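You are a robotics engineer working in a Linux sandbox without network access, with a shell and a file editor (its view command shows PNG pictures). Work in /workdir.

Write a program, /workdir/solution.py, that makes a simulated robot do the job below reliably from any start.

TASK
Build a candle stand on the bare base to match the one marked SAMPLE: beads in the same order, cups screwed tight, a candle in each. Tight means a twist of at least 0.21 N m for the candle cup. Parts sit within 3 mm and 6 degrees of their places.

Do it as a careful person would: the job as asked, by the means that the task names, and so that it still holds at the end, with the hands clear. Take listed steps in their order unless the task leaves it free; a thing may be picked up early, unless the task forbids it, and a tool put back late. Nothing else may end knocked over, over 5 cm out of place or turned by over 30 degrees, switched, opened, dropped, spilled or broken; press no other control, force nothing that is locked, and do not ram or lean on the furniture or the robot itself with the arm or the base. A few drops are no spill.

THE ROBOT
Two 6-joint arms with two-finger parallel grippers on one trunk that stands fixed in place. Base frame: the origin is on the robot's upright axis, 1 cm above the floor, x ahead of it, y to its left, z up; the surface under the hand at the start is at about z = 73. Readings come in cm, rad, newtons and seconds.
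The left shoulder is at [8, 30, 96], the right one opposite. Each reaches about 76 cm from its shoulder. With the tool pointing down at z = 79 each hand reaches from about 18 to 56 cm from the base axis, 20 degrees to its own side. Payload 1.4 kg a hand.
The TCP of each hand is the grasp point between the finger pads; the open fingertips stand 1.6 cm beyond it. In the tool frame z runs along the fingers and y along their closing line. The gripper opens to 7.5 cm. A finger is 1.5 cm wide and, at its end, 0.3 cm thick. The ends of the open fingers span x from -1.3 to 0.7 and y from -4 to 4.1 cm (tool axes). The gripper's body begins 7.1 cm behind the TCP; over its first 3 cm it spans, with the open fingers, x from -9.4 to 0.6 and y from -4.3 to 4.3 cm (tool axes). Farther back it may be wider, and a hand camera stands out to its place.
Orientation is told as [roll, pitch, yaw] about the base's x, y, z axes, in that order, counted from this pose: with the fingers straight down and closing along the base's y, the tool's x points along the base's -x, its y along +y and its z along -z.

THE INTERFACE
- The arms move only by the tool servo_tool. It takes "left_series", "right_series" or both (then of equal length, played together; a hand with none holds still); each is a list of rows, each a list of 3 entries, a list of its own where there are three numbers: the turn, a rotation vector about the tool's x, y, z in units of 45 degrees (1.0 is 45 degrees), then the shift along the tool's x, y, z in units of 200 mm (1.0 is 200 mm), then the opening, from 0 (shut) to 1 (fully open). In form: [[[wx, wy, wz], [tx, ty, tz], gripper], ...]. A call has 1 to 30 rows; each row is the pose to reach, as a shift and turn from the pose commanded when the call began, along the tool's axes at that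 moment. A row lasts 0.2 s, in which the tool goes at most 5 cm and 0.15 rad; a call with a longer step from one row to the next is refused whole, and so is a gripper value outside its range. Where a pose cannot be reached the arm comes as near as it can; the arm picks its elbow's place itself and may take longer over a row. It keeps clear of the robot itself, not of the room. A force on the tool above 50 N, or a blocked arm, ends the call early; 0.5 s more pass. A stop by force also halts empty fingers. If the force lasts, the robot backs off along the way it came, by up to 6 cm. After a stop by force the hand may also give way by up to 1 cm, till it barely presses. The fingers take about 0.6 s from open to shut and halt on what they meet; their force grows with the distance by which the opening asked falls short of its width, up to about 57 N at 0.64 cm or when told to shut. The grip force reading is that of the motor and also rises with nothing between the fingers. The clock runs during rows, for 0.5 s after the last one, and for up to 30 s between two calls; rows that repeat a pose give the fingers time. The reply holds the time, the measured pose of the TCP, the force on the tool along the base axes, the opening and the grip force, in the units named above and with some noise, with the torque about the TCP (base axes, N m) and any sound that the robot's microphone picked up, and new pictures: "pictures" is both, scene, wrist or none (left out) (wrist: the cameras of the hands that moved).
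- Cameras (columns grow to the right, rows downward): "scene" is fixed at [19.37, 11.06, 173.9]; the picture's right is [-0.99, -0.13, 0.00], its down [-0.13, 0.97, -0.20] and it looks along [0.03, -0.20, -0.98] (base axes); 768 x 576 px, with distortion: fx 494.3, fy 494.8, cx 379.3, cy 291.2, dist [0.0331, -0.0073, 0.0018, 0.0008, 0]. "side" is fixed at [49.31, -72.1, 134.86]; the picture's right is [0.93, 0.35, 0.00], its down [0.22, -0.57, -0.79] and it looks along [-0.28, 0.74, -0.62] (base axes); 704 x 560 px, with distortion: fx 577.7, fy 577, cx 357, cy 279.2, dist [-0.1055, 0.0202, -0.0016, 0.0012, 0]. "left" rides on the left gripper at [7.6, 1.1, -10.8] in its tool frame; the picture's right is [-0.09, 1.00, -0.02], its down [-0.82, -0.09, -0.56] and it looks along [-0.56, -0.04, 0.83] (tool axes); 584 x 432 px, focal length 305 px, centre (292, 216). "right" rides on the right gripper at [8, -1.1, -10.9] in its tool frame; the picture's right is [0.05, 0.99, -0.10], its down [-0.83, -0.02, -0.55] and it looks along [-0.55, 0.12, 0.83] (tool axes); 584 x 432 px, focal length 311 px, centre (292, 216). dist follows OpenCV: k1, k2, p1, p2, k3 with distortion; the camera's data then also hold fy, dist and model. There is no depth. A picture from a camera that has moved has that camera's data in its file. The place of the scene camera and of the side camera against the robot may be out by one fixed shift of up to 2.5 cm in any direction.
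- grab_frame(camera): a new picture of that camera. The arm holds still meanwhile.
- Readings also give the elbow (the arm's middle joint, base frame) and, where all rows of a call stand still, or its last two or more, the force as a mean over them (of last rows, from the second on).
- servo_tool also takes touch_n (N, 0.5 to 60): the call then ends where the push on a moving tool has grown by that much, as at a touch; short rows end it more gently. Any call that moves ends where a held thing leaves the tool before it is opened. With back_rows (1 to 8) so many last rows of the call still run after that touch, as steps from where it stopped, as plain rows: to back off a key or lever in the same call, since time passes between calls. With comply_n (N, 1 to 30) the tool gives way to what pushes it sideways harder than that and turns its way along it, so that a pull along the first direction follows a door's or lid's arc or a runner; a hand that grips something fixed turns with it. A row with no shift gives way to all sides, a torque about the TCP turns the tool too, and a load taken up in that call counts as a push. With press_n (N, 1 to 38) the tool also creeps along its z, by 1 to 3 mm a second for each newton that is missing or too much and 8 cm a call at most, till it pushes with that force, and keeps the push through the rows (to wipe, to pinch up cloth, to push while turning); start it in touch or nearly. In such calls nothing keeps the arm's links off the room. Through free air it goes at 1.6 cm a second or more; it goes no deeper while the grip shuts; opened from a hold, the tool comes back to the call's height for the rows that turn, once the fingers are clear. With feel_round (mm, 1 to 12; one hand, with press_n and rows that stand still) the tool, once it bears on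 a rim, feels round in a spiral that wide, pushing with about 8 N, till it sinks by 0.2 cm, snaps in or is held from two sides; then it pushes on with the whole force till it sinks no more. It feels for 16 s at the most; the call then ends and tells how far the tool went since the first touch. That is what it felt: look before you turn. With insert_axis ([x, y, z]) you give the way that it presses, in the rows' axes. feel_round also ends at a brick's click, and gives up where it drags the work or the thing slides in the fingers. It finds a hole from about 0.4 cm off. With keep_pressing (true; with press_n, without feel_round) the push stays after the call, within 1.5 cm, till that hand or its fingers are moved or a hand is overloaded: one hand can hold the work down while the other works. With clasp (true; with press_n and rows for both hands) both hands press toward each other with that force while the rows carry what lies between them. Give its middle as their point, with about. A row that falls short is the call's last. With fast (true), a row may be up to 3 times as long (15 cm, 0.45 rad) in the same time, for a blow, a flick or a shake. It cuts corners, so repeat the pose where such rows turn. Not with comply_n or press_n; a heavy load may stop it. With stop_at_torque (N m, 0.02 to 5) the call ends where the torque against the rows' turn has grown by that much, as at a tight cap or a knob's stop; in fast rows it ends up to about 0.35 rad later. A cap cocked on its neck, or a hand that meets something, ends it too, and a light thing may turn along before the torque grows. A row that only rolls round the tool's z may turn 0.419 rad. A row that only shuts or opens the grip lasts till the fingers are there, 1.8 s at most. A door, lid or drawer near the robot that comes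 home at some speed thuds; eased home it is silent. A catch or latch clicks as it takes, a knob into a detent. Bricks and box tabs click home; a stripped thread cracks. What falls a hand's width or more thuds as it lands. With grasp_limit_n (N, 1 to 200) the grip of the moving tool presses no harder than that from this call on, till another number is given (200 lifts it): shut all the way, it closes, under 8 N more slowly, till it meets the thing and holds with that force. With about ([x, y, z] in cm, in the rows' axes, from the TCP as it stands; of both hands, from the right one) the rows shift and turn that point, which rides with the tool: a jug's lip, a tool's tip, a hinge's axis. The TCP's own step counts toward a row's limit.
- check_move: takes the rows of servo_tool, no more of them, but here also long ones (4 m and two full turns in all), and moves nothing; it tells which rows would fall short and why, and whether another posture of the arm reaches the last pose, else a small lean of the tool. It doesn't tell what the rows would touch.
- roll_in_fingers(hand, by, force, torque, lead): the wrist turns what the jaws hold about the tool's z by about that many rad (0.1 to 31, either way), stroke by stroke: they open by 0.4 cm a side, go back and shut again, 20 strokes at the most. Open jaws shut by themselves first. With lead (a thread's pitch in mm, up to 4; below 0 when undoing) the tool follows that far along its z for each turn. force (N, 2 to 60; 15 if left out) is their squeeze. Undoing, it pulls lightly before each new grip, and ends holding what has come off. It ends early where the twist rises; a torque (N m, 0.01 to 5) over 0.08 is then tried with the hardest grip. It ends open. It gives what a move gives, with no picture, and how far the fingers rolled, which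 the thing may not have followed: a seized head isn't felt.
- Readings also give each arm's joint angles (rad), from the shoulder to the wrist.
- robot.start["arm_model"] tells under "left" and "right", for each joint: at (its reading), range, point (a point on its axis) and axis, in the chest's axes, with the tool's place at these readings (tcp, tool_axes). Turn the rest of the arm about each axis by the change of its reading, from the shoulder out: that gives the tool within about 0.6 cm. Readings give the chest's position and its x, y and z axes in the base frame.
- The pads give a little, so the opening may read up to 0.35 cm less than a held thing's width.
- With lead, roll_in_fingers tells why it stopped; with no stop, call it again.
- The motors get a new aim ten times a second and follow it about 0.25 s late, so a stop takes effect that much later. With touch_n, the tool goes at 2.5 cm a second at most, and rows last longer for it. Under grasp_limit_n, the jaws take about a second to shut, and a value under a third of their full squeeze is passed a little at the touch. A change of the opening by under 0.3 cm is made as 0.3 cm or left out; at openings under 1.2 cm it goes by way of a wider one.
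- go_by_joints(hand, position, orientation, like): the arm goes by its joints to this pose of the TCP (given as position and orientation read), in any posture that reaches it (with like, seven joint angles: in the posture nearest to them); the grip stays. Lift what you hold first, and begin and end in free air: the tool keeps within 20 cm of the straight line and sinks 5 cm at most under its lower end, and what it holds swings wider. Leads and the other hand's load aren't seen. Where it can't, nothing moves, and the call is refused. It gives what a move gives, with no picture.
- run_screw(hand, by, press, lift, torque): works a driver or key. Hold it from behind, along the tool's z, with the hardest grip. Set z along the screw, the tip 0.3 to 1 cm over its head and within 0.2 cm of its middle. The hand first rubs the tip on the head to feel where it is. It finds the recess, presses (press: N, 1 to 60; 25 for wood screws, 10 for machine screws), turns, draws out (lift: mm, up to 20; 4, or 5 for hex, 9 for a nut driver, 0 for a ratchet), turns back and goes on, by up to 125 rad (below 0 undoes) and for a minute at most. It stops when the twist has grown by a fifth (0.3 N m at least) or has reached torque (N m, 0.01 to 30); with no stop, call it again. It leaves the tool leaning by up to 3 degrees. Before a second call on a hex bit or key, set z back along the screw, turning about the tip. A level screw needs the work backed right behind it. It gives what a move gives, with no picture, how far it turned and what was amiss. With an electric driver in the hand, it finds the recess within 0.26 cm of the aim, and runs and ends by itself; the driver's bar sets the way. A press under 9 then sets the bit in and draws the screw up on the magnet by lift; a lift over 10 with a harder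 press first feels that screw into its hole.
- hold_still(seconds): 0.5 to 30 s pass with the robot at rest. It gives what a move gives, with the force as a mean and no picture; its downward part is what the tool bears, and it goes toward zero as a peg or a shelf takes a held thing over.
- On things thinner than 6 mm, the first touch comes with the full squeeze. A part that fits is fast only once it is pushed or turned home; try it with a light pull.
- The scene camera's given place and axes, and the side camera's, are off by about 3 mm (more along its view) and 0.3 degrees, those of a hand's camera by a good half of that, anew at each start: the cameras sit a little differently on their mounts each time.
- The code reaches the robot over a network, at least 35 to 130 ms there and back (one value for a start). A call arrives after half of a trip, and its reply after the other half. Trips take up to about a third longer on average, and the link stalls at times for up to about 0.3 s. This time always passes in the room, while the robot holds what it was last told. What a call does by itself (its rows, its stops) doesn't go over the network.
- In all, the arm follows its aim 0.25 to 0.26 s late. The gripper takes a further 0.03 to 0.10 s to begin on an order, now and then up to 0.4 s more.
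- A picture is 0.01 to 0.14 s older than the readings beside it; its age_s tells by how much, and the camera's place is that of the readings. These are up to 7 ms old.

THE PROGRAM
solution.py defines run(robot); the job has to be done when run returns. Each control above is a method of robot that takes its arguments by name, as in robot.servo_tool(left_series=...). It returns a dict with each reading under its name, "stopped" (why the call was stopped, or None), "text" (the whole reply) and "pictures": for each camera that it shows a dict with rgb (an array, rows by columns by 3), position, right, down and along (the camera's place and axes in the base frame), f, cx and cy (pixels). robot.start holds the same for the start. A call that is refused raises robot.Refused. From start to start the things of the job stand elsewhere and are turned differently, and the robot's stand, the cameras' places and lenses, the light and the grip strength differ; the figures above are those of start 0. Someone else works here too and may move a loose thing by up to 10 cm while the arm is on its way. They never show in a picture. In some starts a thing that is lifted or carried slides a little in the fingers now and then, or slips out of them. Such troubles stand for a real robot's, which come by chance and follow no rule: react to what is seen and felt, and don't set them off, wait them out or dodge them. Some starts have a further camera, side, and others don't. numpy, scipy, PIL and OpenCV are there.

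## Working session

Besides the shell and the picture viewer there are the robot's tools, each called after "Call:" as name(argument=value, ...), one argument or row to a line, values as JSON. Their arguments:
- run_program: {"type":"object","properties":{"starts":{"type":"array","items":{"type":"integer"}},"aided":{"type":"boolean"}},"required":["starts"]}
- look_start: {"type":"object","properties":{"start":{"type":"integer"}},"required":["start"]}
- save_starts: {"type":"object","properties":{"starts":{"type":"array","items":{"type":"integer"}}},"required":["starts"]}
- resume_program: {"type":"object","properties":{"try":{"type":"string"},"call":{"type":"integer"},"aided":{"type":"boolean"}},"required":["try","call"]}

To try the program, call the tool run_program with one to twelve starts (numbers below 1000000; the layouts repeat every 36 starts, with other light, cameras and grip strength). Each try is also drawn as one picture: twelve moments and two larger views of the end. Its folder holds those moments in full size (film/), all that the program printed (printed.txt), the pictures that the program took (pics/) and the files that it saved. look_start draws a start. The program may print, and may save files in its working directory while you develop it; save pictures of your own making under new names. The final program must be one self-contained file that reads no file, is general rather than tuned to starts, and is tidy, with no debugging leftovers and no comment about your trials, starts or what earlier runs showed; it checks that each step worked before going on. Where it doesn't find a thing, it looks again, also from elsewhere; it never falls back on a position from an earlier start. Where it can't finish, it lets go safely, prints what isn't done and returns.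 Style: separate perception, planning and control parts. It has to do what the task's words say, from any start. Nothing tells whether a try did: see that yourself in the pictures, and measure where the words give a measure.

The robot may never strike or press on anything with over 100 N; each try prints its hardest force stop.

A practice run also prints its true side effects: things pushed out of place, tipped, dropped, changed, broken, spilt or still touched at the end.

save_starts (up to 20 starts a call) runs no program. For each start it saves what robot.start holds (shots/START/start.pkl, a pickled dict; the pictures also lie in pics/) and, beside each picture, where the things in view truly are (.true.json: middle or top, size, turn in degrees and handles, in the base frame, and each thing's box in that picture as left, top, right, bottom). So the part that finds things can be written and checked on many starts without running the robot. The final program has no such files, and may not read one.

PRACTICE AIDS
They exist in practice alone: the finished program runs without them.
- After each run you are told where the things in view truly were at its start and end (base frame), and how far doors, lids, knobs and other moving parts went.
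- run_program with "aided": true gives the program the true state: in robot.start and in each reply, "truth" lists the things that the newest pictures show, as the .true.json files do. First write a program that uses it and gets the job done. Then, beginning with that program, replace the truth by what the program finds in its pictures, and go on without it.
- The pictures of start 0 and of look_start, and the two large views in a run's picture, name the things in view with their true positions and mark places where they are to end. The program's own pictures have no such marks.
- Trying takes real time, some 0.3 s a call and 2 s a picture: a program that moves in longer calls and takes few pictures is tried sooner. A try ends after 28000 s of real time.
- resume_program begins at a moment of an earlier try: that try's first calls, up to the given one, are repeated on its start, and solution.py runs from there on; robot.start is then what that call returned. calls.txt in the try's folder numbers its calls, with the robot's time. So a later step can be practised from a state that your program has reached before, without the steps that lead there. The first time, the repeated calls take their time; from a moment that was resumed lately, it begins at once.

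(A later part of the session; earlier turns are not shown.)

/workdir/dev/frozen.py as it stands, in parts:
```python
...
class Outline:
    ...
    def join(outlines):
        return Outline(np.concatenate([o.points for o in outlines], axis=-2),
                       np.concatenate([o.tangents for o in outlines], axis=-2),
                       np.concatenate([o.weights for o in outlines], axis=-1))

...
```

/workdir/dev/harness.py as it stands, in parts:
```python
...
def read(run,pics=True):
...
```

Call:
run_program(
  starts=[86,93,101,77,84,109,111,114,79,81,82,85],
  aided=true,
)

```text
start 86: the program ran to its end; ended at 1405 s after 830 calls; force stops 0; side effects: none; picture: runs/018_start86/film.png
truly, at the start (base frame, cm): bare stand base middle [48.4, 12.4, 79.0], turned 92.0 degrees; crystal bead middle [35.7, 38.9, 74.6], turned -49.0 degrees; pearl bead middle [45.0, 34.7, 74.6], turned 175.0 degrees; wax candle middle [37.9, 19.7, 76.8], turned 80.0 degrees; metal bead middle [63.0, 10.2, 74.6], turned -59.0 degrees; pearl bead middle [34.1, 27.6, 74.6], turned -121.0 degrees; crystal bead middle [30.6, 24.9, 74.6], turned 14.0 degrees; metal bead middle [55.6, 17.7, 74.6], turned 14.0 degrees; wax candle middle [44.3, -16.9, 76.8], turned -101.0 degrees; crystal bead middle [56.6, -5.2, 74.6], turned 2.0 degrees; pearl bead middle [52.0, 27.6, 74.6], turned 111.0 degrees; wax candle middle [37.6, -6.4, 76.8], turned 172.0 degrees; candle cup middle [66.2, 19.7, 74.8], turned 178.0 degrees; candle cup middle [45.4, 45.4, 74.8], turned -92.0 degrees; candle cup middle [72.5, 0.2, 74.8], turned -54.0 degrees
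truly, at the end (base frame, cm): bare stand base middle [43.3, 10.8, 79.0], turned 71.0 degrees; crystal bead middle [46.1, 19.1, 76.3], turned -81.0 degrees; pearl bead middle [46.1, 18.9, 78.5], turned 152.0 degrees; wax candle middle [40.5, 2.7, 84.2], turned 41.0 degrees; metal bead middle [43.4, 10.8, 82.8], turned -85.0 degrees; pearl bead middle [40.6, 2.7, 78.5], turned -156.0 degrees; crystal bead middle [40.6, 2.7, 76.3], turned -56.0 degrees; metal bead middle [43.4, 10.8, 76.3], turned -59.0 degrees; wax candle middle [43.3, 10.8, 88.5], turned -150.0 degrees; crystal bead middle [43.4, 10.8, 80.6], turned 54.0 degrees; pearl bead middle [43.3, 10.7, 78.5], turned 85.0 degrees; wax candle middle [46.1, 19.0, 84.2], turned -160.0 degrees; candle cup middle [46.1, 19.0, 80.9], turned 126.0 degrees; candle cup middle [40.5, 2.6, 80.9], turned -173.0 degrees; candle cup middle [43.3, 10.8, 85.2], turned -83.0 degrees; earring box middle [36.9, 63.0, 74.3], turned -115.0 degrees
Done: the stand matches the sample.

start 93: the program ran to its end; ended at 2328 s after 1367 calls; force stops 0; side effects: none; picture: runs/018_start93/film.png
truly, at the start (base frame, cm): bare stand base middle [61.0, -8.0, 79.1], turned -174.0 degrees; crystal bead middle [35.6, -8.1, 74.7], turned 102.0 degrees; pearl bead middle [52.2, -26.7, 74.7], turned -97.0 degrees; wax candle middle [72.6, -33.5, 76.9], turned 83.0 degrees; metal bead middle [43.0, 0.1, 74.7], turned -57.0 degrees; pearl bead middle [41.2, -15.3, 74.7], turned 59.0 degrees; crystal bead middle [45.8, 24.7, 74.7], turned 1.0 degrees; metal bead middle [35.5, -26.7, 74.7], turned -43.0 degrees; wax candle middle [44.1, -23.2, 76.9], turned 64.0 degrees; crystal bead middle [60.0, 8.9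, 74.7], turned 66.0 degrees; pearl bead middle [43.4, 15.9, 74.7], turned 112.0 degrees; wax candle middle [50.7, -19.5, 76.9], turned 2.0 degrees; candle cup middle [31.5, 21.5, 74.9], turned -93.0 degrees; candle cup middle [65.1, 11.2, 74.9], turned 101.0 degrees; candle cup middle [50.2, 15.3, 74.9], turned 133.0 degrees; earring box middle [42.3, 42.7, 74.5], turned -87.0 degrees
truly, at the end (base frame, cm): bare stand base middle [38.9, 32.4, 79.1], turned -174.0 degrees; crystal bead middle [47.5, 33.4, 76.4], turned 156.0 degrees; pearl bead middle [38.8, 32.4, 78.6], turned 57.0 degrees; wax candle middle [47.4, 33.4, 84.3], turned 175.0 degrees; metal bead middle [38.9, 32.4, 76.4], turned -17.0 degrees; pearl bead middle [47.5, 33.4, 78.6], turned 111.0 degrees; crystal bead middle [30.3, 31.3, 76.4], turned -6.0 degrees; metal bead middle [38.9, 32.3, 82.9], turned 31.0 degrees; wax candle middle [46.1, 19.9, 75.1], turned 81.0 degrees; crystal bead middle [38.9, 32.4, 80.8], turned 77.0 degrees; pearl bead middle [30.3, 31.3, 78.6], turned 58.0 degrees; wax candle middle [30.3, 31.4, 84.3], turned 80.0 degrees; candle cup middle [30.3, 31.4, 81.0], turned 135.0 degrees; candle cup middle [38.9, 32.4, 85.3], turned -37.0 degrees; candle cup middle [47.5, 33.3, 81.0], turned 6.0 degrees; earring box middle [42.3, 42.7, 74.5], turned -87.0 degrees
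truly, parts that move: pink mailer right front ear turns from 90 (shut) to 0 (open) degrees: -0 at the start, -0 to -0 on the way, -0 at the end; pink mailer right inner wall turns from 90 (shut) to 0 (open) degrees: 0 at the start, 0 to 0 on the way, 0 at the end
Looking again: the pearl is not where it was.
Looking again: the base is not where it was.
Looking again: the candle doesn't stand where it was put.
Looking again: no candle was found.
Looking again: no candle was found.
Looking again: the fingers missed the candle.
Looking again: no candle was found.
Looking again: no candle was found.
Not done: candle (rod 2).

start 101: the program ran to its end; ended at 854 s after 490 calls; force stops 0; side effects: cs bead00 is still touched; picture: runs/018_start101/film.png
truly, at the start (base frame, cm): bare stand base middle [39.1, 6.4, 78.9], turned 10.0 degrees; crystal bead middle [71.6, -0.9, 74.4], turned -36.0 degrees; pearl bead middle [41.4, 17.0, 74.4], turned -87.0 degrees; wax candle middle [50.4, -11.9, 76.7], turned -161.0 degrees; metal bead middle [45.5, -11.0, 74.4], turned -113.0 degrees; pearl bead middle [49.3, 18.5, 74.4], turned -58.0 degrees; crystal bead middle [29.0, 18.9, 74.4], turned -54.0 degrees; metal bead middle [51.7, 42.3, 74.4], turned -68.0 degrees; wax candle middle [62.9, 5.2, 76.7], turned -69.0 degrees; crystal bead middle [43.3, 32.8, 74.4], turned 13.0 degrees; pearl bead middle [39.3, 39.8, 74.4], turned -3.0 degrees; wax candle middle [34.3, -13.2, 76.7], turned -136.0 degrees; candle cup middle [57.4, 22.1, 74.6], turned 169.0 degrees; candle cup middle [32.3, 25.6, 74.6], turned 65.0 degrees; candle cup middle [53.4, 36.7, 74.6], turned 126.0 degrees
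truly, at the end (base frame, cm): bare stand base middle [39.8, 6.2, 78.9], turned 41.0 degrees; crystal bead middle [28.0, -42.4, 97.0], turned -92.0 degrees; pearl bead middle [46.5, 11.9, 78.4], turned -61.0 degrees; wax candle middle [50.4, -11.9, 76.7], turned -161.0 degrees; metal bead middle [45.5, -11.0, 74.4], turned -113.0 degrees; pearl bead middle [39.8, 6.1, 78.4], turned -124.0 degrees; crystal bead middle [33.2, 0.5, 76.2], turned -76.0 degrees; metal bead middle [39.9, 6.2, 76.2], turned -164.0 degrees; wax candle middle [62.9, 5.2, 76.7], turned -69.0 degrees; crystal bead middle [46.5, 11.9, 76.2], turned -16.0 degrees; pearl bead middle [33.2, 0.5, 78.4], turned -68.0 degrees; wax candle middle [34.3, -13.2, 76.7], turned -136.0 degrees; candle cup middle [57.4, 22.1, 74.6], turned 169.0 degrees; candle cup middle [32.3, 25.6, 74.6], turned 65.0 degrees; candle cup middle [53.4, 36.7, 74.6], turned 126.0 degrees; earring box middle [33.0, 67.3, 74.1], turned -102.0 degrees
Looking again: there is no room to put the crystal down.
Looking again: there is no room to put the crystal down.
Looking again: there is no room to put the crystal down.
Looking again: there is no room to put the crystal down.
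Looking again: there is no room to put the crystal down.
Not done: crystal (rod 2), metal (rod 2), cup (rod 1), tighten (rod 1), cup (rod 3), tighten (rod 3), cup (rod 2), tighten (rod 2), candle (rod 1), candle (rod 3), candle (rod 2).

start 77: the program ran to its end; ended at 1659 s after 990 calls; force stops 0; side effects: none; picture: runs/018_start77/film.png
truly, at the start (base frame, cm): bare stand base middle [61.9, 1.3, 78.6], turned -75.0 degrees; crystal bead middle [59.6, 20.6, 74.4], turned -150.0 degrees; pearl bead middle [35.0, -8.3, 74.4], turned -19.0 degrees; wax candle middle [39.9, -14.5, 76.5], turned 5.0 degrees; metal bead middle [35.2, 25.2, 74.4], turned 180.0 degrees; pearl bead middle [55.9, 36.8, 74.4], turned -34.0 degrees; crystal bead middle [50.1, -19.2, 74.4], turned 153.0 degrees; metal bead middle [39.6, -29.8, 74.4], turned -78.0 degrees; wax candle middle [67.7, -12.2, 76.5], turned -97.0 degrees; crystal bead middle [47.5, -13.7, 74.4], turned -11.0 degrees; pearl bead middle [33.0, 18.8, 74.4], turned 152.0 degrees; wax candle middle [42.9, -0.3, 76.5], turned 33.0 degrees; candle cup middle [34.1, 6.6, 74.6], turned -102.0 degrees; candle cup middle [47.1, 20.4, 74.6], turned -102.0 degrees; candle cup middle [43.9, 14.7, 74.6], turned -1.0 degrees; earring box middle [43.3, 50.4, 74.2], turned -46.0 degrees
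truly, at the end (base frame, cm): bare stand base middle [59.4, 33.5, 78.6], turned -149.0 degrees; crystal bead middle [52.3, 29.3, 76.0], turned -91.0 degrees; pearl bead middle [66.4, 37.7, 78.1], turned -38.0 degrees; wax candle middle [39.9, -14.5, 76.5], turned 5.0 degrees; metal bead middle [59.4, 33.5, 76.0], turned 65.0 degrees; pearl bead middle [59.3, 33.5, 78.1], turned -105.0 degrees; crystal bead middle [59.4, 33.5, 80.1], turned -137.0 degrees; metal bead middle [59.3, 33.5, 82.1], turned 61.0 degrees; wax candle middle [67.7, -12.2, 76.5], turned -97.0 degrees; crystal bead middle [66.4, 37.7, 76.0], turned 77.0 degrees; pearl bead middle [52.3, 29.3, 78.1], turned 48.0 degrees; wax candle middle [42.9, -0.3, 76.5], turned 33.0 degrees; candle cup middle [52.3, 29.4, 80.3], turned 73.0 degrees; candle cup middle [47.1, 20.4, 74.6], turned -102.0 degrees; candle cup middle [39.2, 22.2, 74.6], turned 34.0 degrees; earring box middle [43.3, 50.4, 74.2], turned -46.0 degrees
Looking again: the left arm stopped: stopped in row 5 (left hand): the held thing left the tool; the commanded pose is now the measured one.
Looking again: the metal isn't on its rod.
Looking again: the base is not where it was.
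Looking again: there is no room to turn the cup.
Looking again: there is no room to turn the cup.
Looking again: there is no room to turn the cup.
Looking again: there is no room to turn the cup.
Looking again: the cup doesn't stand where it was put.
Not done: cup (rod 3), tighten (rod 3), cup (rod 2), tighten (rod 2), candle (rod 1), candle (rod 3), candle (rod 2).

start 84: the program ran to its end; ended at 1366 s after 800 calls; force stops 0; side effects: none; picture: runs/018_start84/film.png
truly, at the start (base frame, cm): bare stand base middle [60.9, 4.2, 79.1], turned -28.0 degrees; crystal bead middle [66.6, -10.3, 74.7], turned -38.0 degrees; pearl bead middle [47.0, -17.5, 74.7], turned 92.0 degrees; wax candle middle [42.6, -16.3, 76.9], turned -91.0 degrees; metal bead middle [33.9, 6.5, 74.7], turned -118.0 degrees; pearl bead middle [44.4, 18.8, 74.7], turned 144.0 degrees; crystal bead middle [65.9, 23.3, 74.7], turned 111.0 degrees; metal bead middle [53.6, 41.8, 74.7], turned -73.0 degrees; wax candle middle [42.5, 1.7, 76.9], turned 177.0 degrees; crystal bead middle [34.8, -5.6, 74.7], turned -140.0 degrees; pearl bead middle [57.2, 22.2, 74.7], turned -20.0 degrees; wax candle middle [66.0, -17.7, 76.9], turned -74.0 degrees; candle cup middle [43.3, 11.6, 74.9], turned -134.0 degrees; candle cup middle [41.4, -10.0, 74.9], turned 28.0 degrees; candle cup middle [40.4, -26.0, 74.9], turned -166.0 degrees; earring box middle [54.6, 52.7, 74.4], turned -96.0 degrees
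truly, at the end (base frame, cm): bare stand base middle [46.6, 36.6, 79.1], turned -96.0 degrees; crystal bead middle [46.5, 36.6, 80.6], turned 111.0 degrees; pearl bead middle [46.6, 36.6, 78.5], turned -179.0 degrees; wax candle middle [47.6, 45.0, 84.1], turned 3.0 degrees; metal bead middle [46.6, 36.5, 76.4], turned 16.0 degrees; pearl bead middle [45.6, 28.2, 78.5], turned 161.0 degrees; crystal bead middle [47.6, 45.0, 76.4], turned 139.0 degrees; metal bead middle [46.5, 36.6, 82.8], turned -44.0 degrees; wax candle middle [45.7, 28.2, 84.1], turned -148.0 degrees; crystal bead middle [45.7, 28.2, 76.4], turned -88.0 degrees; pearl bead middle [47.5, 45.0, 78.5], turned 86.0 degrees; wax candle middle [46.6, 36.6, 88.3], turned 6.0 degrees; candle cup middle [45.7, 28.2, 80.9], turned 61.0 degrees; candle cup middle [47.5, 45.0, 80.9], turned 162.0 degrees; candle cup middle [46.6, 36.6, 85.1], turned 110.0 degrees; earring box middle [54.6, 52.7, 74.4], turned -96.0 degrees
Looking again: a metal is not where it was.
Looking again: the left arm stopped: the arm fell short.
Done: the stand matches the sample.

start 109: the program ran to its end; ended at 1354 s after 790 calls; force stops 0; side effects: none; picture: runs/018_start109/film.png
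truly, at the start (base frame, cm): bare stand base middle [57.0, 13.7, 79.1], turned 110.0 degrees; crystal bead middle [40.1, 18.2, 74.9], turned -64.0 degrees; pearl bead middle [64.1, 18.3, 74.9], turned -168.0 degrees; wax candle middle [41.0, 1.3, 77.1], turned -136.0 degrees; metal bead middle [43.5, 32.7, 74.9], turned 10.0 degrees; pearl bead middle [30.5, 43.0, 74.9], turned -45.0 degrees; crystal bead middle [50.9, -11.7, 74.9], turned -1.0 degrees; metal bead middle [43.8, 41.6, 74.9], turned -94.0 degrees; wax candle middle [64.2, -8.0, 77.1], turned -15.0 degrees; crystal bead middle [48.2, 10.1, 74.9], turned 89.0 degrees; pearl bead middle [38.1, 28.9, 74.9], turned 60.0 degrees; wax candle middle [37.4, 5.6, 77.1], turned -87.0 degrees; candle cup middle [40.7, 48.7, 75.2], turned -70.0 degrees; candle cup middle [38.5, -18.0, 75.2], turned -70.0 degrees; candle cup middle [69.1, 10.5, 75.2], turned 163.0 degrees
truly, at the end (base frame, cm): bare stand base middle [47.5, 21.7, 79.1], turned 49.0 degrees; crystal bead middle [42.1, 15.6, 76.6], turned -148.0 degrees; pearl bead middle [47.5, 21.7, 78.6], turned -172.0 degrees; wax candle middle [52.9, 27.9, 84.0], turned -128.0 degrees; metal bead middle [47.5, 21.8, 76.6], turned -101.0 degrees; pearl bead middle [42.1, 15.5, 78.6], turned -104.0 degrees; crystal bead middle [47.4, 21.8, 80.7], turned -37.0 degrees; metal bead middle [47.5, 21.8, 82.7], turned -128.0 degrees; wax candle middle [47.5, 21.8, 88.1], turned 30.0 degrees; crystal bead middle [52.8, 28.0, 76.6], turned -108.0 degrees; pearl bead middle [52.9, 27.9, 78.6], turned 9.0 degrees; wax candle middle [42.1, 15.6, 84.0], turned -74.0 degrees; candle cup middle [42.1, 15.6, 80.9], turned 39.0 degrees; candle cup middle [52.8, 27.9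, 80.9], turned 150.0 degrees; candle cup middle [47.5, 21.7, 85.0], turned 38.0 degrees; earring box middle [37.5, 66.1, 74.8], turned -61.0 degrees
Looking again: the crystal is not where it was.
Done: the stand matches the sample.

start 111: the program ran to its end; ended at 1536 s after 922 calls; force stops 0; side effects: none; picture: runs/018_start111/film.png
truly, at the start (base frame, cm): bare stand base middle [58.5, 5.1, 80.1], turned 88.0 degrees; crystal bead middle [31.1, 9.5, 75.8], turned -134.0 degrees; pearl bead middle [33.2, 27.4, 75.8], turned -111.0 degrees; wax candle middle [37.9, -2.3, 78.0], turned 17.0 degrees; metal bead middle [45.0, 19.7, 75.8], turned -150.0 degrees; pearl bead middle [58.4, -14.3, 75.8], turned -3.0 degrees; crystal bead middle [46.3, 29.8, 75.8], turned 70.0 degrees; metal bead middle [42.3, 0.8, 75.8], turned -1.0 degrees; wax candle middle [64.0, -20.4, 78.0], turned 9.0 degrees; crystal bead middle [47.8, 13.1, 75.8], turned -15.0 degrees; pearl bead middle [43.9, -10.6, 75.8], turned -138.0 degrees; wax candle middle [58.9, -18.6, 78.0], turned 93.0 degrees; candle cup middle [55.6, 37.5, 76.1], turned 168.0 degrees; candle cup middle [54.0, 30.2, 76.1], turned 121.0 degrees; candle cup middle [42.6, 12.0, 76.1], turned -179.0 degrees; earring box middle [40.6, 55.3, 75.6], turned -46.0 degrees
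truly, at the end (base frame, cm): bare stand base middle [44.7, -21.9, 80.1], turned 140.0 degrees; crystal bead middle [51.0, -27.2, 77.5], turned 166.0 degrees; pearl bead middle [44.6, -21.9, 79.5], turned -150.0 degrees; wax candle middle [51.0, -27.2, 84.9], turned -25.0 degrees; metal bead middle [44.6, -22.0, 83.6], turned -159.0 degrees; pearl bead middle [38.4, -16.7, 79.5], turned -77.0 degrees; crystal bead middle [44.6, -22.0, 81.6], turned 42.0 degrees; metal bead middle [44.7, -22.0, 77.5], turned -49.0 degrees; wax candle middle [44.7, -22.0, 89.0], turned -7.0 degrees; crystal bead middle [38.4, -16.7, 77.5], turned 14.0 degrees; pearl bead middle [51.0, -27.2, 79.5], turned -166.0 degrees; wax candle middle [38.4, -16.7, 84.9], turned -3.0 degrees; candle cup middle [44.7, -21.9, 85.9], turned -178.0 degrees; candle cup middle [38.4, -16.7, 81.8], turned -149.0 degrees; candle cup middle [51.0, -27.2, 81.8], turned -31.0 degrees; earring box middle [40.6, 55.3, 75.6], turned -46.0 degrees
Looking again: a cup is not where it was.
Done: the stand matches the sample.

start 114: the program ran to its end; ended at 1506 s after 901 calls; force stops 0; side effects: none; picture: runs/018_start114/film.png
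truly, at the start (base frame, cm): bare stand base middle [52.8, 47.7, 79.3], turned -82.0 degrees; crystal bead middle [32.9, 37.1, 74.7], turned -98.0 degrees; pearl bead middle [48.4, 22.6, 74.7], turned -165.0 degrees; wax candle middle [29.4, 15.0, 77.0], turned -142.0 degrees; metal bead middle [53.1, 14.3, 74.7], turned -8.0 degrees; pearl bead middle [30.5, 50.2, 74.7], turned 19.0 degrees; crystal bead middle [55.0, 3.3, 74.7], turned -35.0 degrees; metal bead middle [65.4, 6.9, 74.7], turned 1.0 degrees; wax candle middle [37.0, 1.3, 77.0], turned -42.0 degrees; crystal bead middle [49.0, 11.5, 74.7], turned -17.0 degrees; pearl bead middle [67.8, -1.9, 74.7], turned 93.0 degrees; wax candle middle [53.2, 31.2, 77.0], turned 172.0 degrees; candle cup middle [29.7, 21.1, 75.0], turned -141.0 degrees; candle cup middle [38.1, 14.4, 75.0], turned 107.0 degrees; candle cup middle [39.2, 20.7, 75.0], turned -86.0 degrees
truly, at the end (base frame, cm): bare stand base middle [42.4, 42.3, 79.3], turned -81.0 degrees; crystal bead middle [43.7, 33.7, 76.5], turned -77.0 degrees; pearl bead middle [41.0, 51.0, 78.7], turned -123.0 degrees; wax candle middle [43.7, 33.7, 84.5], turned -102.0 degrees; metal bead middle [42.4, 42.3, 76.5], turned 66.0 degrees; pearl bead middle [43.7, 33.7, 78.7], turned -31.0 degrees; crystal bead middle [42.5, 42.3, 80.9], turned 13.0 degrees; metal bead middle [42.5, 42.3, 83.1], turned 57.0 degrees; wax candle middle [41.0, 51.1, 84.5], turned 34.0 degrees; crystal bead middle [41.0, 51.0, 76.5], turned -6.0 degrees; pearl bead middle [42.5, 42.3, 78.7], turned -107.0 degrees; wax candle middle [42.4, 42.4, 88.9], turned -171.0 degrees; candle cup middle [43.7, 33.6, 81.2], turned 128.0 degrees; candle cup middle [41.0, 51.0, 81.2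], turned 107.0 degrees; candle cup middle [42.4, 42.3, 85.6], turned -166.0 degrees; earring box middle [30.3, 66.4, 74.5], turned -21.0 degrees
Looking again: the cup doesn't go on.
Done: the stand matches the sample.

start 79: the program ran to its end; ended at 1497 s after 889 calls; force stops 0; side effects: none; picture: runs/018_start79/film.png
truly, at the start (base frame, cm): bare stand base middle [32.4, 4.5, 80.2], turned -27.0 degrees; crystal bead middle [22.6, -25.1, 75.9], turned -69.0 degrees; pearl bead middle [31.4, 17.9, 75.9], turned -25.0 degrees; wax candle middle [35.7, -8.3, 78.1], turned -111.0 degrees; metal bead middle [33.0, -19.9, 75.9], turned 148.0 degrees; pearl bead middle [22.0, -8.5, 75.9], turned 177.0 degrees; crystal bead middle [29.3, 41.9, 75.9], turned 116.0 degrees; metal bead middle [49.2, 4.7, 75.9], turned -165.0 degrees; wax candle middle [47.4, -3.1, 78.1], turned 134.0 degrees; crystal bead middle [35.3, 24.7, 75.9], turned 58.0 degrees; pearl bead middle [44.2, 22.7, 75.9], turned 175.0 degrees; wax candle middle [41.0, -16.2, 78.1], turned -24.0 degrees; candle cup middle [45.4, 30.2, 76.2], turned -56.0 degrees; candle cup middle [34.4, 33.6, 76.2], turned -17.0 degrees; candle cup middle [54.1, 10.4, 76.2], turned 89.0 degrees; sample candle stand middle [59.6, -13.6, 83.7], turned -78.0 degrees
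truly, at the end (base frame, cm): bare stand base middle [32.6, 4.8, 80.2], turned -30.0 degrees; crystal bead middle [32.6, 4.8, 81.8], turned -109.0 degrees; pearl bead middle [39.7, 0.6, 79.7], turned -44.0 degrees; wax candle middle [39.8, 0.6, 85.2], turned -71.0 degrees; metal bead middle [32.5, 4.8, 83.8], turned -129.0 degrees; pearl bead middle [32.6, 4.7, 79.7], turned -154.0 degrees; crystal bead middle [39.6, 0.6, 77.6], turned 58.0 degrees; metal bead middle [32.6, 4.7, 77.6], turned 132.0 degrees; wax candle middle [25.4, 9.0, 85.2], turned 20.0 degrees; crystal bead middle [25.4, 9.0, 77.6], turned -48.0 degrees; pearl bead middle [25.4, 8.9, 79.7], turned 86.0 degrees; wax candle middle [32.6, 4.8, 89.3], turned -55.0 degrees; candle cup middle [25.4, 9.0, 82.0], turned 139.0 degrees; candle cup middle [39.7, 0.6, 82.0], turned 179.0 degrees; candle cup middle [32.6, 4.8, 86.2], turned 25.0 degrees; earring box middle [45.7, 53.6, 75.8], turned -50.0 degrees
truly, parts that move: pink mailer right inner wall turns from 90 (shut) to 0 (open) degrees: 0 at the start, 0 to 0 on the way, 0 at the end
Looking again: a pearl is not where it was.
Looking again: a pearl is not where it was.
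Done: the stand matches the sample.

start 81: the program ran to its end; ended at 1469 s after 882 calls; force stops 0; side effects: none; picture: runs/018_start81/film.png
truly, at the start (base frame, cm): bare stand base middle [47.7, 13.0, 79.4], turned 4.0 degrees; crystal bead middle [29.7, 30.8, 75.2], turned -32.0 degrees; pearl bead middle [30.5, 22.8, 75.2], turned 19.0 degrees; wax candle middle [46.2, -4.9, 77.3], turned -79.0 degrees; metal bead middle [43.7, 41.4, 75.2], turned -140.0 degrees; pearl bead middle [40.2, 29.8, 75.2], turned -176.0 degrees; crystal bead middle [35.9, 29.1, 75.2], turned -54.0 degrees; metal bead middle [59.8, 21.3, 75.2], turned 70.0 degrees; wax candle middle [51.2, -9.9, 77.3], turned -25.0 degrees; crystal bead middle [62.7, -5.1, 75.2], turned 111.0 degrees; pearl bead middle [38.7, 36.3, 75.2], turned -98.0 degrees; wax candle middle [63.3, -17.2, 77.3], turned -70.0 degrees; candle cup middle [32.2, -9.7, 75.4], turned -38.0 degrees; candle cup middle [42.3, -17.1, 75.4], turned 120.0 degrees; candle cup middle [56.1, 41.4, 75.4], turned -72.0 degrees
truly, at the end (base frame, cm): bare stand base middle [40.3, 12.6, 79.4], turned -1.0 degrees; crystal bead middle [32.2, 12.7, 76.9], turned -118.0 degrees; pearl bead middle [32.2, 12.7, 78.9], turned -34.0 degrees; wax candle middle [32.2, 12.7, 84.2], turned 34.0 degrees; metal bead middle [40.2, 12.6, 76.9], turned 176.0 degrees; pearl bead middle [40.3, 12.6, 78.9], turned 152.0 degrees; crystal bead middle [48.4, 12.5, 76.9], turned -78.0 degrees; metal bead middle [40.3, 12.6, 82.9], turned 153.0 degrees; wax candle middle [48.4, 12.5, 84.2], turned -4.0 degrees; crystal bead middle [40.3, 12.6, 80.9], turned 98.0 degrees; pearl bead middle [48.5, 12.4,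 78.9], turned -135.0 degrees; wax candle middle [40.3, 12.6, 88.3], turned -24.0 degrees; candle cup middle [48.4, 12.4, 81.1], turned -45.0 degrees; candle cup middle [40.3, 12.6, 85.2], turned 138.0 degrees; candle cup middle [32.2, 12.7, 81.1], turned -102.0 degrees; earring box middle [39.1, 64.9, 75.1], turned -58.0 degrees
Looking again: no cup was found.
Done: the stand matches the sample.

start 82: the program ran to its end; ended at 1266 s after 765 calls; force stops 0; side effects: none; picture: runs/018_start82/film.png
truly, at the start (base frame, cm): bare stand base middle [37.5, -16.3, 79.2], turned -173.0 degrees; crystal bead middle [40.4, 11.7, 74.7], turned -154.0 degrees; pearl bead middle [50.6, -30.9, 74.7], turned 65.0 degrees; wax candle middle [60.6, -32.4, 77.0], turned -43.0 degrees; metal bead middle [48.8, -1.7, 74.7], turned -96.0 degrees; pearl bead middle [48.8, 15.8, 74.7], turned -163.0 degrees; crystal bead middle [40.5, 29.9, 74.7], turned 62.0 degrees; metal bead middle [34.9, 24.0, 74.7], turned -145.0 degrees; wax candle middle [56.9, -21.6, 77.0], turned -54.0 degrees; crystal bead middle [31.6, 10.8, 74.7], turned 97.0 degrees; pearl bead middle [25.8, 21.4, 74.7], turned -154.0 degrees; wax candle middle [32.2, -23.8, 77.0], turned 150.0 degrees; candle cup middle [40.4, 3.3, 75.0], turned -123.0 degrees; candle cup middle [61.7, -12.4, 75.0], turned -180.0 degrees; candle cup middle [41.0, -2.1, 75.0], turned -61.0 degrees; earring box middle [40.7, 41.7, 74.5], turned -146.0 degrees
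truly, at the end (base frame, cm): bare stand base middle [37.6, -16.4, 79.2], turned -173.0 degrees; crystal bead middle [46.2, -15.3, 76.5], turned -173.0 degrees; pearl bead middle [29.1, -17.4, 78.6], turned 141.0 degrees; wax candle middle [37.7, -16.5, 88.6], turned 43.0 degrees; metal bead middle [37.6, -16.4, 76.5], turned -30.0 degrees; pearl bead middle [37.6, -16.5, 78.6], turned 146.0 degrees; crystal bead middle [37.6, -16.4, 80.8], turned -15.0 degrees; metal bead middle [37.6, -16.4, 82.9], turned 150.0 degrees; wax candle middle [46.2, -15.4, 84.3], turned 47.0 degrees; crystal bead middle [29.1, -17.6, 76.5], turned 128.0 degrees; pearl bead middle [46.1, -15.4, 78.6], turned 162.0 degrees; wax candle middle [29.1, -17.5, 84.3], turned -165.0 degrees; candle cup middle [46.2, -15.3, 81.0], turned 39.0 degrees; candle cup middle [37.6, -16.4, 85.3], turned -29.0 degrees; candle cup middle [29.1, -17.5, 81.0], turned 69.0 degrees; earring box middle [40.7, 41.7, 74.5], turned -146.0 degrees
truly, parts that move: pink mailer front wall turns from 90 (shut) to 0 (open) degrees: 0 at the start, 0 to 0 on the way, 0 at the end; pink mailer right front ear turns from 90 (shut) to 0 (open) degrees: -0 at the start, -0 to -0 on the way, -0 at the end
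Looking again: a crystal is not where it was.
Done: the stand matches the sample.

start 85: the program ran to its end; ended at 1335 s after 762 calls; force stops 0; side effects: none; picture: runs/018_start85/film.png
truly, at the start (base frame, cm): bare stand base middle [38.1, -9.8, 80.2], turned 175.0 degrees; crystal bead middle [41.3, 10.4, 75.9], turned 28.0 degrees; pearl bead middle [24.4, -34.8, 75.9], turned -176.0 degrees; wax candle middle [40.0, -40.7, 78.1], turned 15.0 degrees; metal bead middle [67.9, 4.6, 75.9], turned -135.0 degrees; pearl bead middle [53.7, -11.1, 75.9], turned -73.0 degrees; crystal bead middle [37.3, -27.6, 75.9], turned -143.0 degrees; metal bead middle [53.4, 4.2, 75.9], turned 180.0 degrees; wax candle middle [45.9, -26.0, 78.1], turned 132.0 degrees; crystal bead middle [40.2, 3.9, 75.9], turned -122.0 degrees; pearl bead middle [40.3, 24.9, 75.9], turned -144.0 degrees; wax candle middle [35.3, -18.0, 78.1], turned 137.0 degrees; candle cup middle [47.4, 19.9, 76.1], turned -64.0 degrees; candle cup middle [67.1, 10.6, 76.1], turned 33.0 degrees; candle cup middle [55.4, -5.2, 76.1], turned 21.0 degrees; earring box middle [51.8, 39.7, 75.8], turned -135.0 degrees
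truly, at the end (base frame, cm): bare stand base middle [37.8, -9.8, 80.2], turned 173.0 degrees; crystal bead middle [37.8, -9.8, 81.8], turned 113.0 degrees; pearl bead middle [46.1, -10.8, 79.7], turned -77.0 degrees; wax candle middle [29.6, -8.8, 85.2], turned 61.0 degrees; metal bead middle [37.8, -9.8, 83.8], turned 172.0 degrees; pearl bead middle [29.6, -8.8, 79.7], turned 50.0 degrees; crystal bead middle [46.0, -10.8, 77.6], turned -124.0 degrees; metal bead middle [37.9, -9.8, 77.6], turned 143.0 degrees; wax candle middle [37.8, -9.8, 89.3], turned 159.0 degrees; crystal bead middle [29.5, -8.8, 77.6], turned -97.0 degrees; pearl bead middle [37.8, -9.8, 79.7], turned 160.0 degrees; wax candle middle [46.1, -10.9, 85.2], turned 170.0 degrees; candle cup middle [29.5, -8.8, 82.0], turned -58.0 degrees; candle cup middle [37.8, -9.8, 86.2], turned 20.0 degrees; candle cup middle [46.1, -10.8, 82.0], turned 164.0 degrees; earring box middle [51.8, 39.7, 75.8], turned -135.0 degrees
truly, parts that move: pink mailer right inner wall turns from 90 (shut) to 0 (open) degrees: 0 at the start, 0 to 0 on the way, 0 at the end
Done: the stand matches the sample.
```

```bash
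cd /workdir && cat > dev/sb.py <<'EOF'
import sys,glob
n=int(sys.argv[2]) if len(sys.argv)>2 else 5
for d in sorted(glob.glob('runs/%s'%sys.argv[1])):
    L=open(d+'/out.txt').read().split('\n'); print('==',d); last=None
    for k,l in enumerate(L):
        if l.startswith(('SETBACK','Traceback')):
            if l==last: continue
            last=l
            head=[x for x in L[:k] if x.startswith(('ADD','FETCH','BASE','SURVEY'))]
            print('--',head[-1][:150] if head else '')
            print('\n'.join(x[:170] for x in L[max(k-n,0):k+1] if not x.startswith(('ADD','FETCH','BASE','SURVEY'))))
EOF
python3 dev/sb.py 018_start93 7; python3 dev/sb.py 018_start101 4;  python3 dev/sb.py 018_start77 7
```

```text
== runs/018_start93
-- ADD 1 pearl left [36.91 -3.46] t 377
   align [-0.  0.  0.] -0.00
   look #219 base None n 0 play [-0.1   0.09  0.08] tb 73.62 sc 1.021
    settle [-0.1   0.01 -0.05] [ 0.17 -0.59  0.13  0.09  0.32  0.28]
   look #224 base None n 1 play [-0.01 -0.    0.  ] tb 73.65 sc 1.021
   align [ 0. -0.  0.] -0.00
   look #227 base None n 1 play [-0.1  -0.06 -0.03] tb 73.69 sc 1.021 pea[37 -3] 0.09
SETBACK the pearl is not where it was
-- ADD 0 candle left [36.85 -3.38] t 1260
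  peck candle [ 1.38 -0.08 -0.13] [ 1.75 -0.17 -0.14]
    settle [-1.5  -0.11  0.63] [ 0.26 -0.8  -0.48  5.53  0.32  1.17]
    settle [-1.29 -0.05  0.21] [ 0.29 -0.88 -0.35  6.84  0.37  1.09]
    settle [-0.43  0.01 -0.02] [ 0.33 -0.84 -0.29  6.88  0.48  1.16]
    settle [-0.3   0.03 -0.12] [ 0.33 -0.68 -0.27  6.88  0.57  1.2 ]
    settle [-0.13  0.   -0.11] [ 0.32 -0.55 -0.26  6.88  0.59  1.28]
   look #867 base 0.25 n 1 play [ 0.02 -0.   -0.01] tb 73.74 sc 1.020
SETBACK the base is not where it was
-- SURVEY #933 3 ca0.71 ca0.53 ca0.32 cpcc/mpcmcc/cpcc tb 73.97 sc 1.021
stand 0.04
   align [0. 0. 0.] -0.00
   look #935 base None n 0 play [ 0.06  0.02 -0.03] tb 73.97 sc 1.021
    settle [ 3.06 -0.64  0.24] [ 0.06 -0.65 -1.09  3.39  0.42  0.94]
    settle [ 0.82 -0.21  0.24] [-0.   -0.73 -1.4   3.    0.31  0.82]
   look #941 base 0.80 n 2 play [-0.01 -0.05  0.  ] tb 74.16 sc 1.019 can[41 20] 0.15
SETBACK the candle doesn't stand where it was put
-- ADD 2 candle left [38.57 -1.41] t 1821
   look #1088 base 0.60 n 1 play [-0.01 -0.   -0.  ] tb 73.67 sc 1.024
   poised [ 0.01  0.04 -0.5 ]
   look #1090 base 0.60 n 1 play [ 0.   -0.    0.01] tb 73.67 sc 1.024
  peck candle [ 0.01 -0.02  0.77] [0.01 0.   0.76]
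  lowered [-0.01  0.03  0.42]
   look #1094 base 0.44 n 1 play [0.   0.   0.01] tb 73.60 sc 1.024
  on candle 0.57
SETBACK no candle was found
-- FETCH candle right [ 31.59 -82.04] [35.6  -3.4  74.07] lean 28
   align [-0.93 -0.3  -0.31] 0.13
   look #1228 base None n 1 play [ 0.05  0.03 -0.05] tb 74.07 sc 1.019 can[ 32 -82] 0.27
    settle [-0.01  0.07  0.  ] [ 0.43 -0.1  -0.03  0.16  0.29  0.34]
   look #1230 base None n 1 play [ 0.03  0.02 -0.1 ] tb 74.07 sc 1.019 can[ 32 -82] 0.09
  width 0.00
SETBACK the fingers missed the candle
-- SURVEY #1297 0  cpcc/mpcmcc/cpcc tb 73.94 sc 1.022
plate True [0.46]
stand 0.44
plate False [0.38 0.38 0.56]
stand 0.09
stand 0.07
stand 0.51
SETBACK no candle was found
== runs/018_start101
-- FETCH crystal right [71.36 -0.71] [30.8  12.2  73.19] lean 55
   look #219 base None n 1 play [-0.05  0.13  0.01] tb 73.19 sc 1.040
  width 2.77
   look #222 base None n 0 play [-0.04  0.11 -0.  ] tb 73.19 sc 1.040
  held [ 0.65 -0.12  1.81] 0.47 size 1.004
SETBACK there is no room to put the crystal down
== runs/018_start77
-- ADD 1 metal left [36.65 -3.5 ] t 515
   look #317 base None n 2 play [-0.07 -0.04  0.01] tb 73.66 sc 0.967
    settle [ 0.03 -0.07  0.04] [ 0.16 -0.49 -0.15  0.16  0.11  0.12]
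   look #319 base None n 2 play [-0.06 -0.03  0.  ] tb 73.66 sc 0.967
  width 2.56
   look #322 base None n 0 play [-0.07 -0.03 -0.01] tb 73.66 sc 0.967
  held [-0.23  0.01  1.51] 0.64 size 0.996
  #323 TEXT ['stopped in row 5 (left hand): the held thing left the tool; the commanded pose is now the measured one']
SETBACK the left arm stopped: stopped in row 5 (left hand): the held thing left the tool; the commanded pose is now the measured one
-- SURVEY #389 9 ca0.80 ca0.75 ca0.74 cu0.59 me0.59 cu0.57 cu0.54 ca0.28 cu0.28 cpcc/mpcmcc/cpcc tb 73.42 sc 0.964
  on metal 0.14
   align [ 0.02 -0.21 -0.07] 2.74
   look #392 base 0.53 n 2 play [-0.02  0.06 -0.03] tb 73.38 sc 0.965
  on metal 0.22
   align [-0.07  0.04 -0.06] 3.10
   look #394 base 0.58 n 3 play [0.01 0.02 0.  ] tb 73.47 sc 0.964
  on metal 0.25
SETBACK the metal isn't on its rod
-- ADD 0 cup left [34.5   6.76] t 815
   cup #556 press 125 d 11.4 dz -1.17 [-9.8, -0.1, 38.3] 0.18 T 80.3 -166.0 0 [44.4, 33.7] -34.0 0
   cup #557 turn 129 d 11.4 dz -1.18 [-3.3, -0.6, 38.3] 0.32 T 80.3 -169.0 0 [45.0, 34.1] -38.0 0
   cup #558 turn 133 d 11.4 dz -1.19 [1.0, -0.7, 38.3] 0.31 T 80.3 -173.0 0 [45.8, 34.5] -41.0 0
   cup #559 turn 137 d 11.4 dz -1.20 [-5.1, 1.9, 36.8] 0.3 T 80.3 -176.0 0 [46.5, 34.9] -45.0 0
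   cup #563 press 137 d 5.1 dz -0.32 [4.5, -0.2, 18.6] 0.23 T 80.3 -176.0 0 [46.5, 34.9] -45.0 0
   cup #564 turn 200 d 5.1 dz -0.21 [-4.1, -2.6, 18.4] 0.29 T 80.6 120.0 4 [55.9, 35.9] -108.0 4
   look #568 base 0.18 n 1 play [-0.04 -0.04 -0.08] tb 73.43 sc 0.967
SETBACK the base is not where it was
-- ADD 2 cup left [44.27 14.85] t 1108
   align [ 0.07  0.11 -0.06] 1.76
   look #667 base None n 2 play [-0.03 -0.1   0.01] tb 73.44 sc 0.962
    settle [-0.    0.08  0.17] [ 0.16 -0.09 -0.47  0.19  0.22  0.51]
   look #669 base None n 2 play [-0.01 -0.05  0.  ] tb 73.45 sc 0.962
  width 3.52
   look #672 base None n 0 play [ 0.02 -0.02 -0.  ] tb 73.45 sc 0.962
  held [-0.37 -0.05  1.96] 0.52 size 0.986
SETBACK there is no room to turn the cup
-- SURVEY #979 6 ca0.80 ca0.77 ca0.74 cu0.61 cu0.56 ca0.29 cpcc/mpcmcc/cpcc tb 73.27 sc 0.965
plate False [0.64]
stand 0.42
   align [ 0.06 -0.11 -0.07] 2.30
   look #981 base 0.54 n 2 play [-0.01  0.05 -0.01] tb 73.37 sc 0.965
    settle [-0.03 -0.15  0.13] [ 0.33 -0.29 -0.16  0.21  0.35  0.35]
   look #986 base 0.55 n 2 play [ 0.   -0.08 -0.01] tb 73.39 sc 0.964
SETBACK the cup doesn't stand where it was put
```

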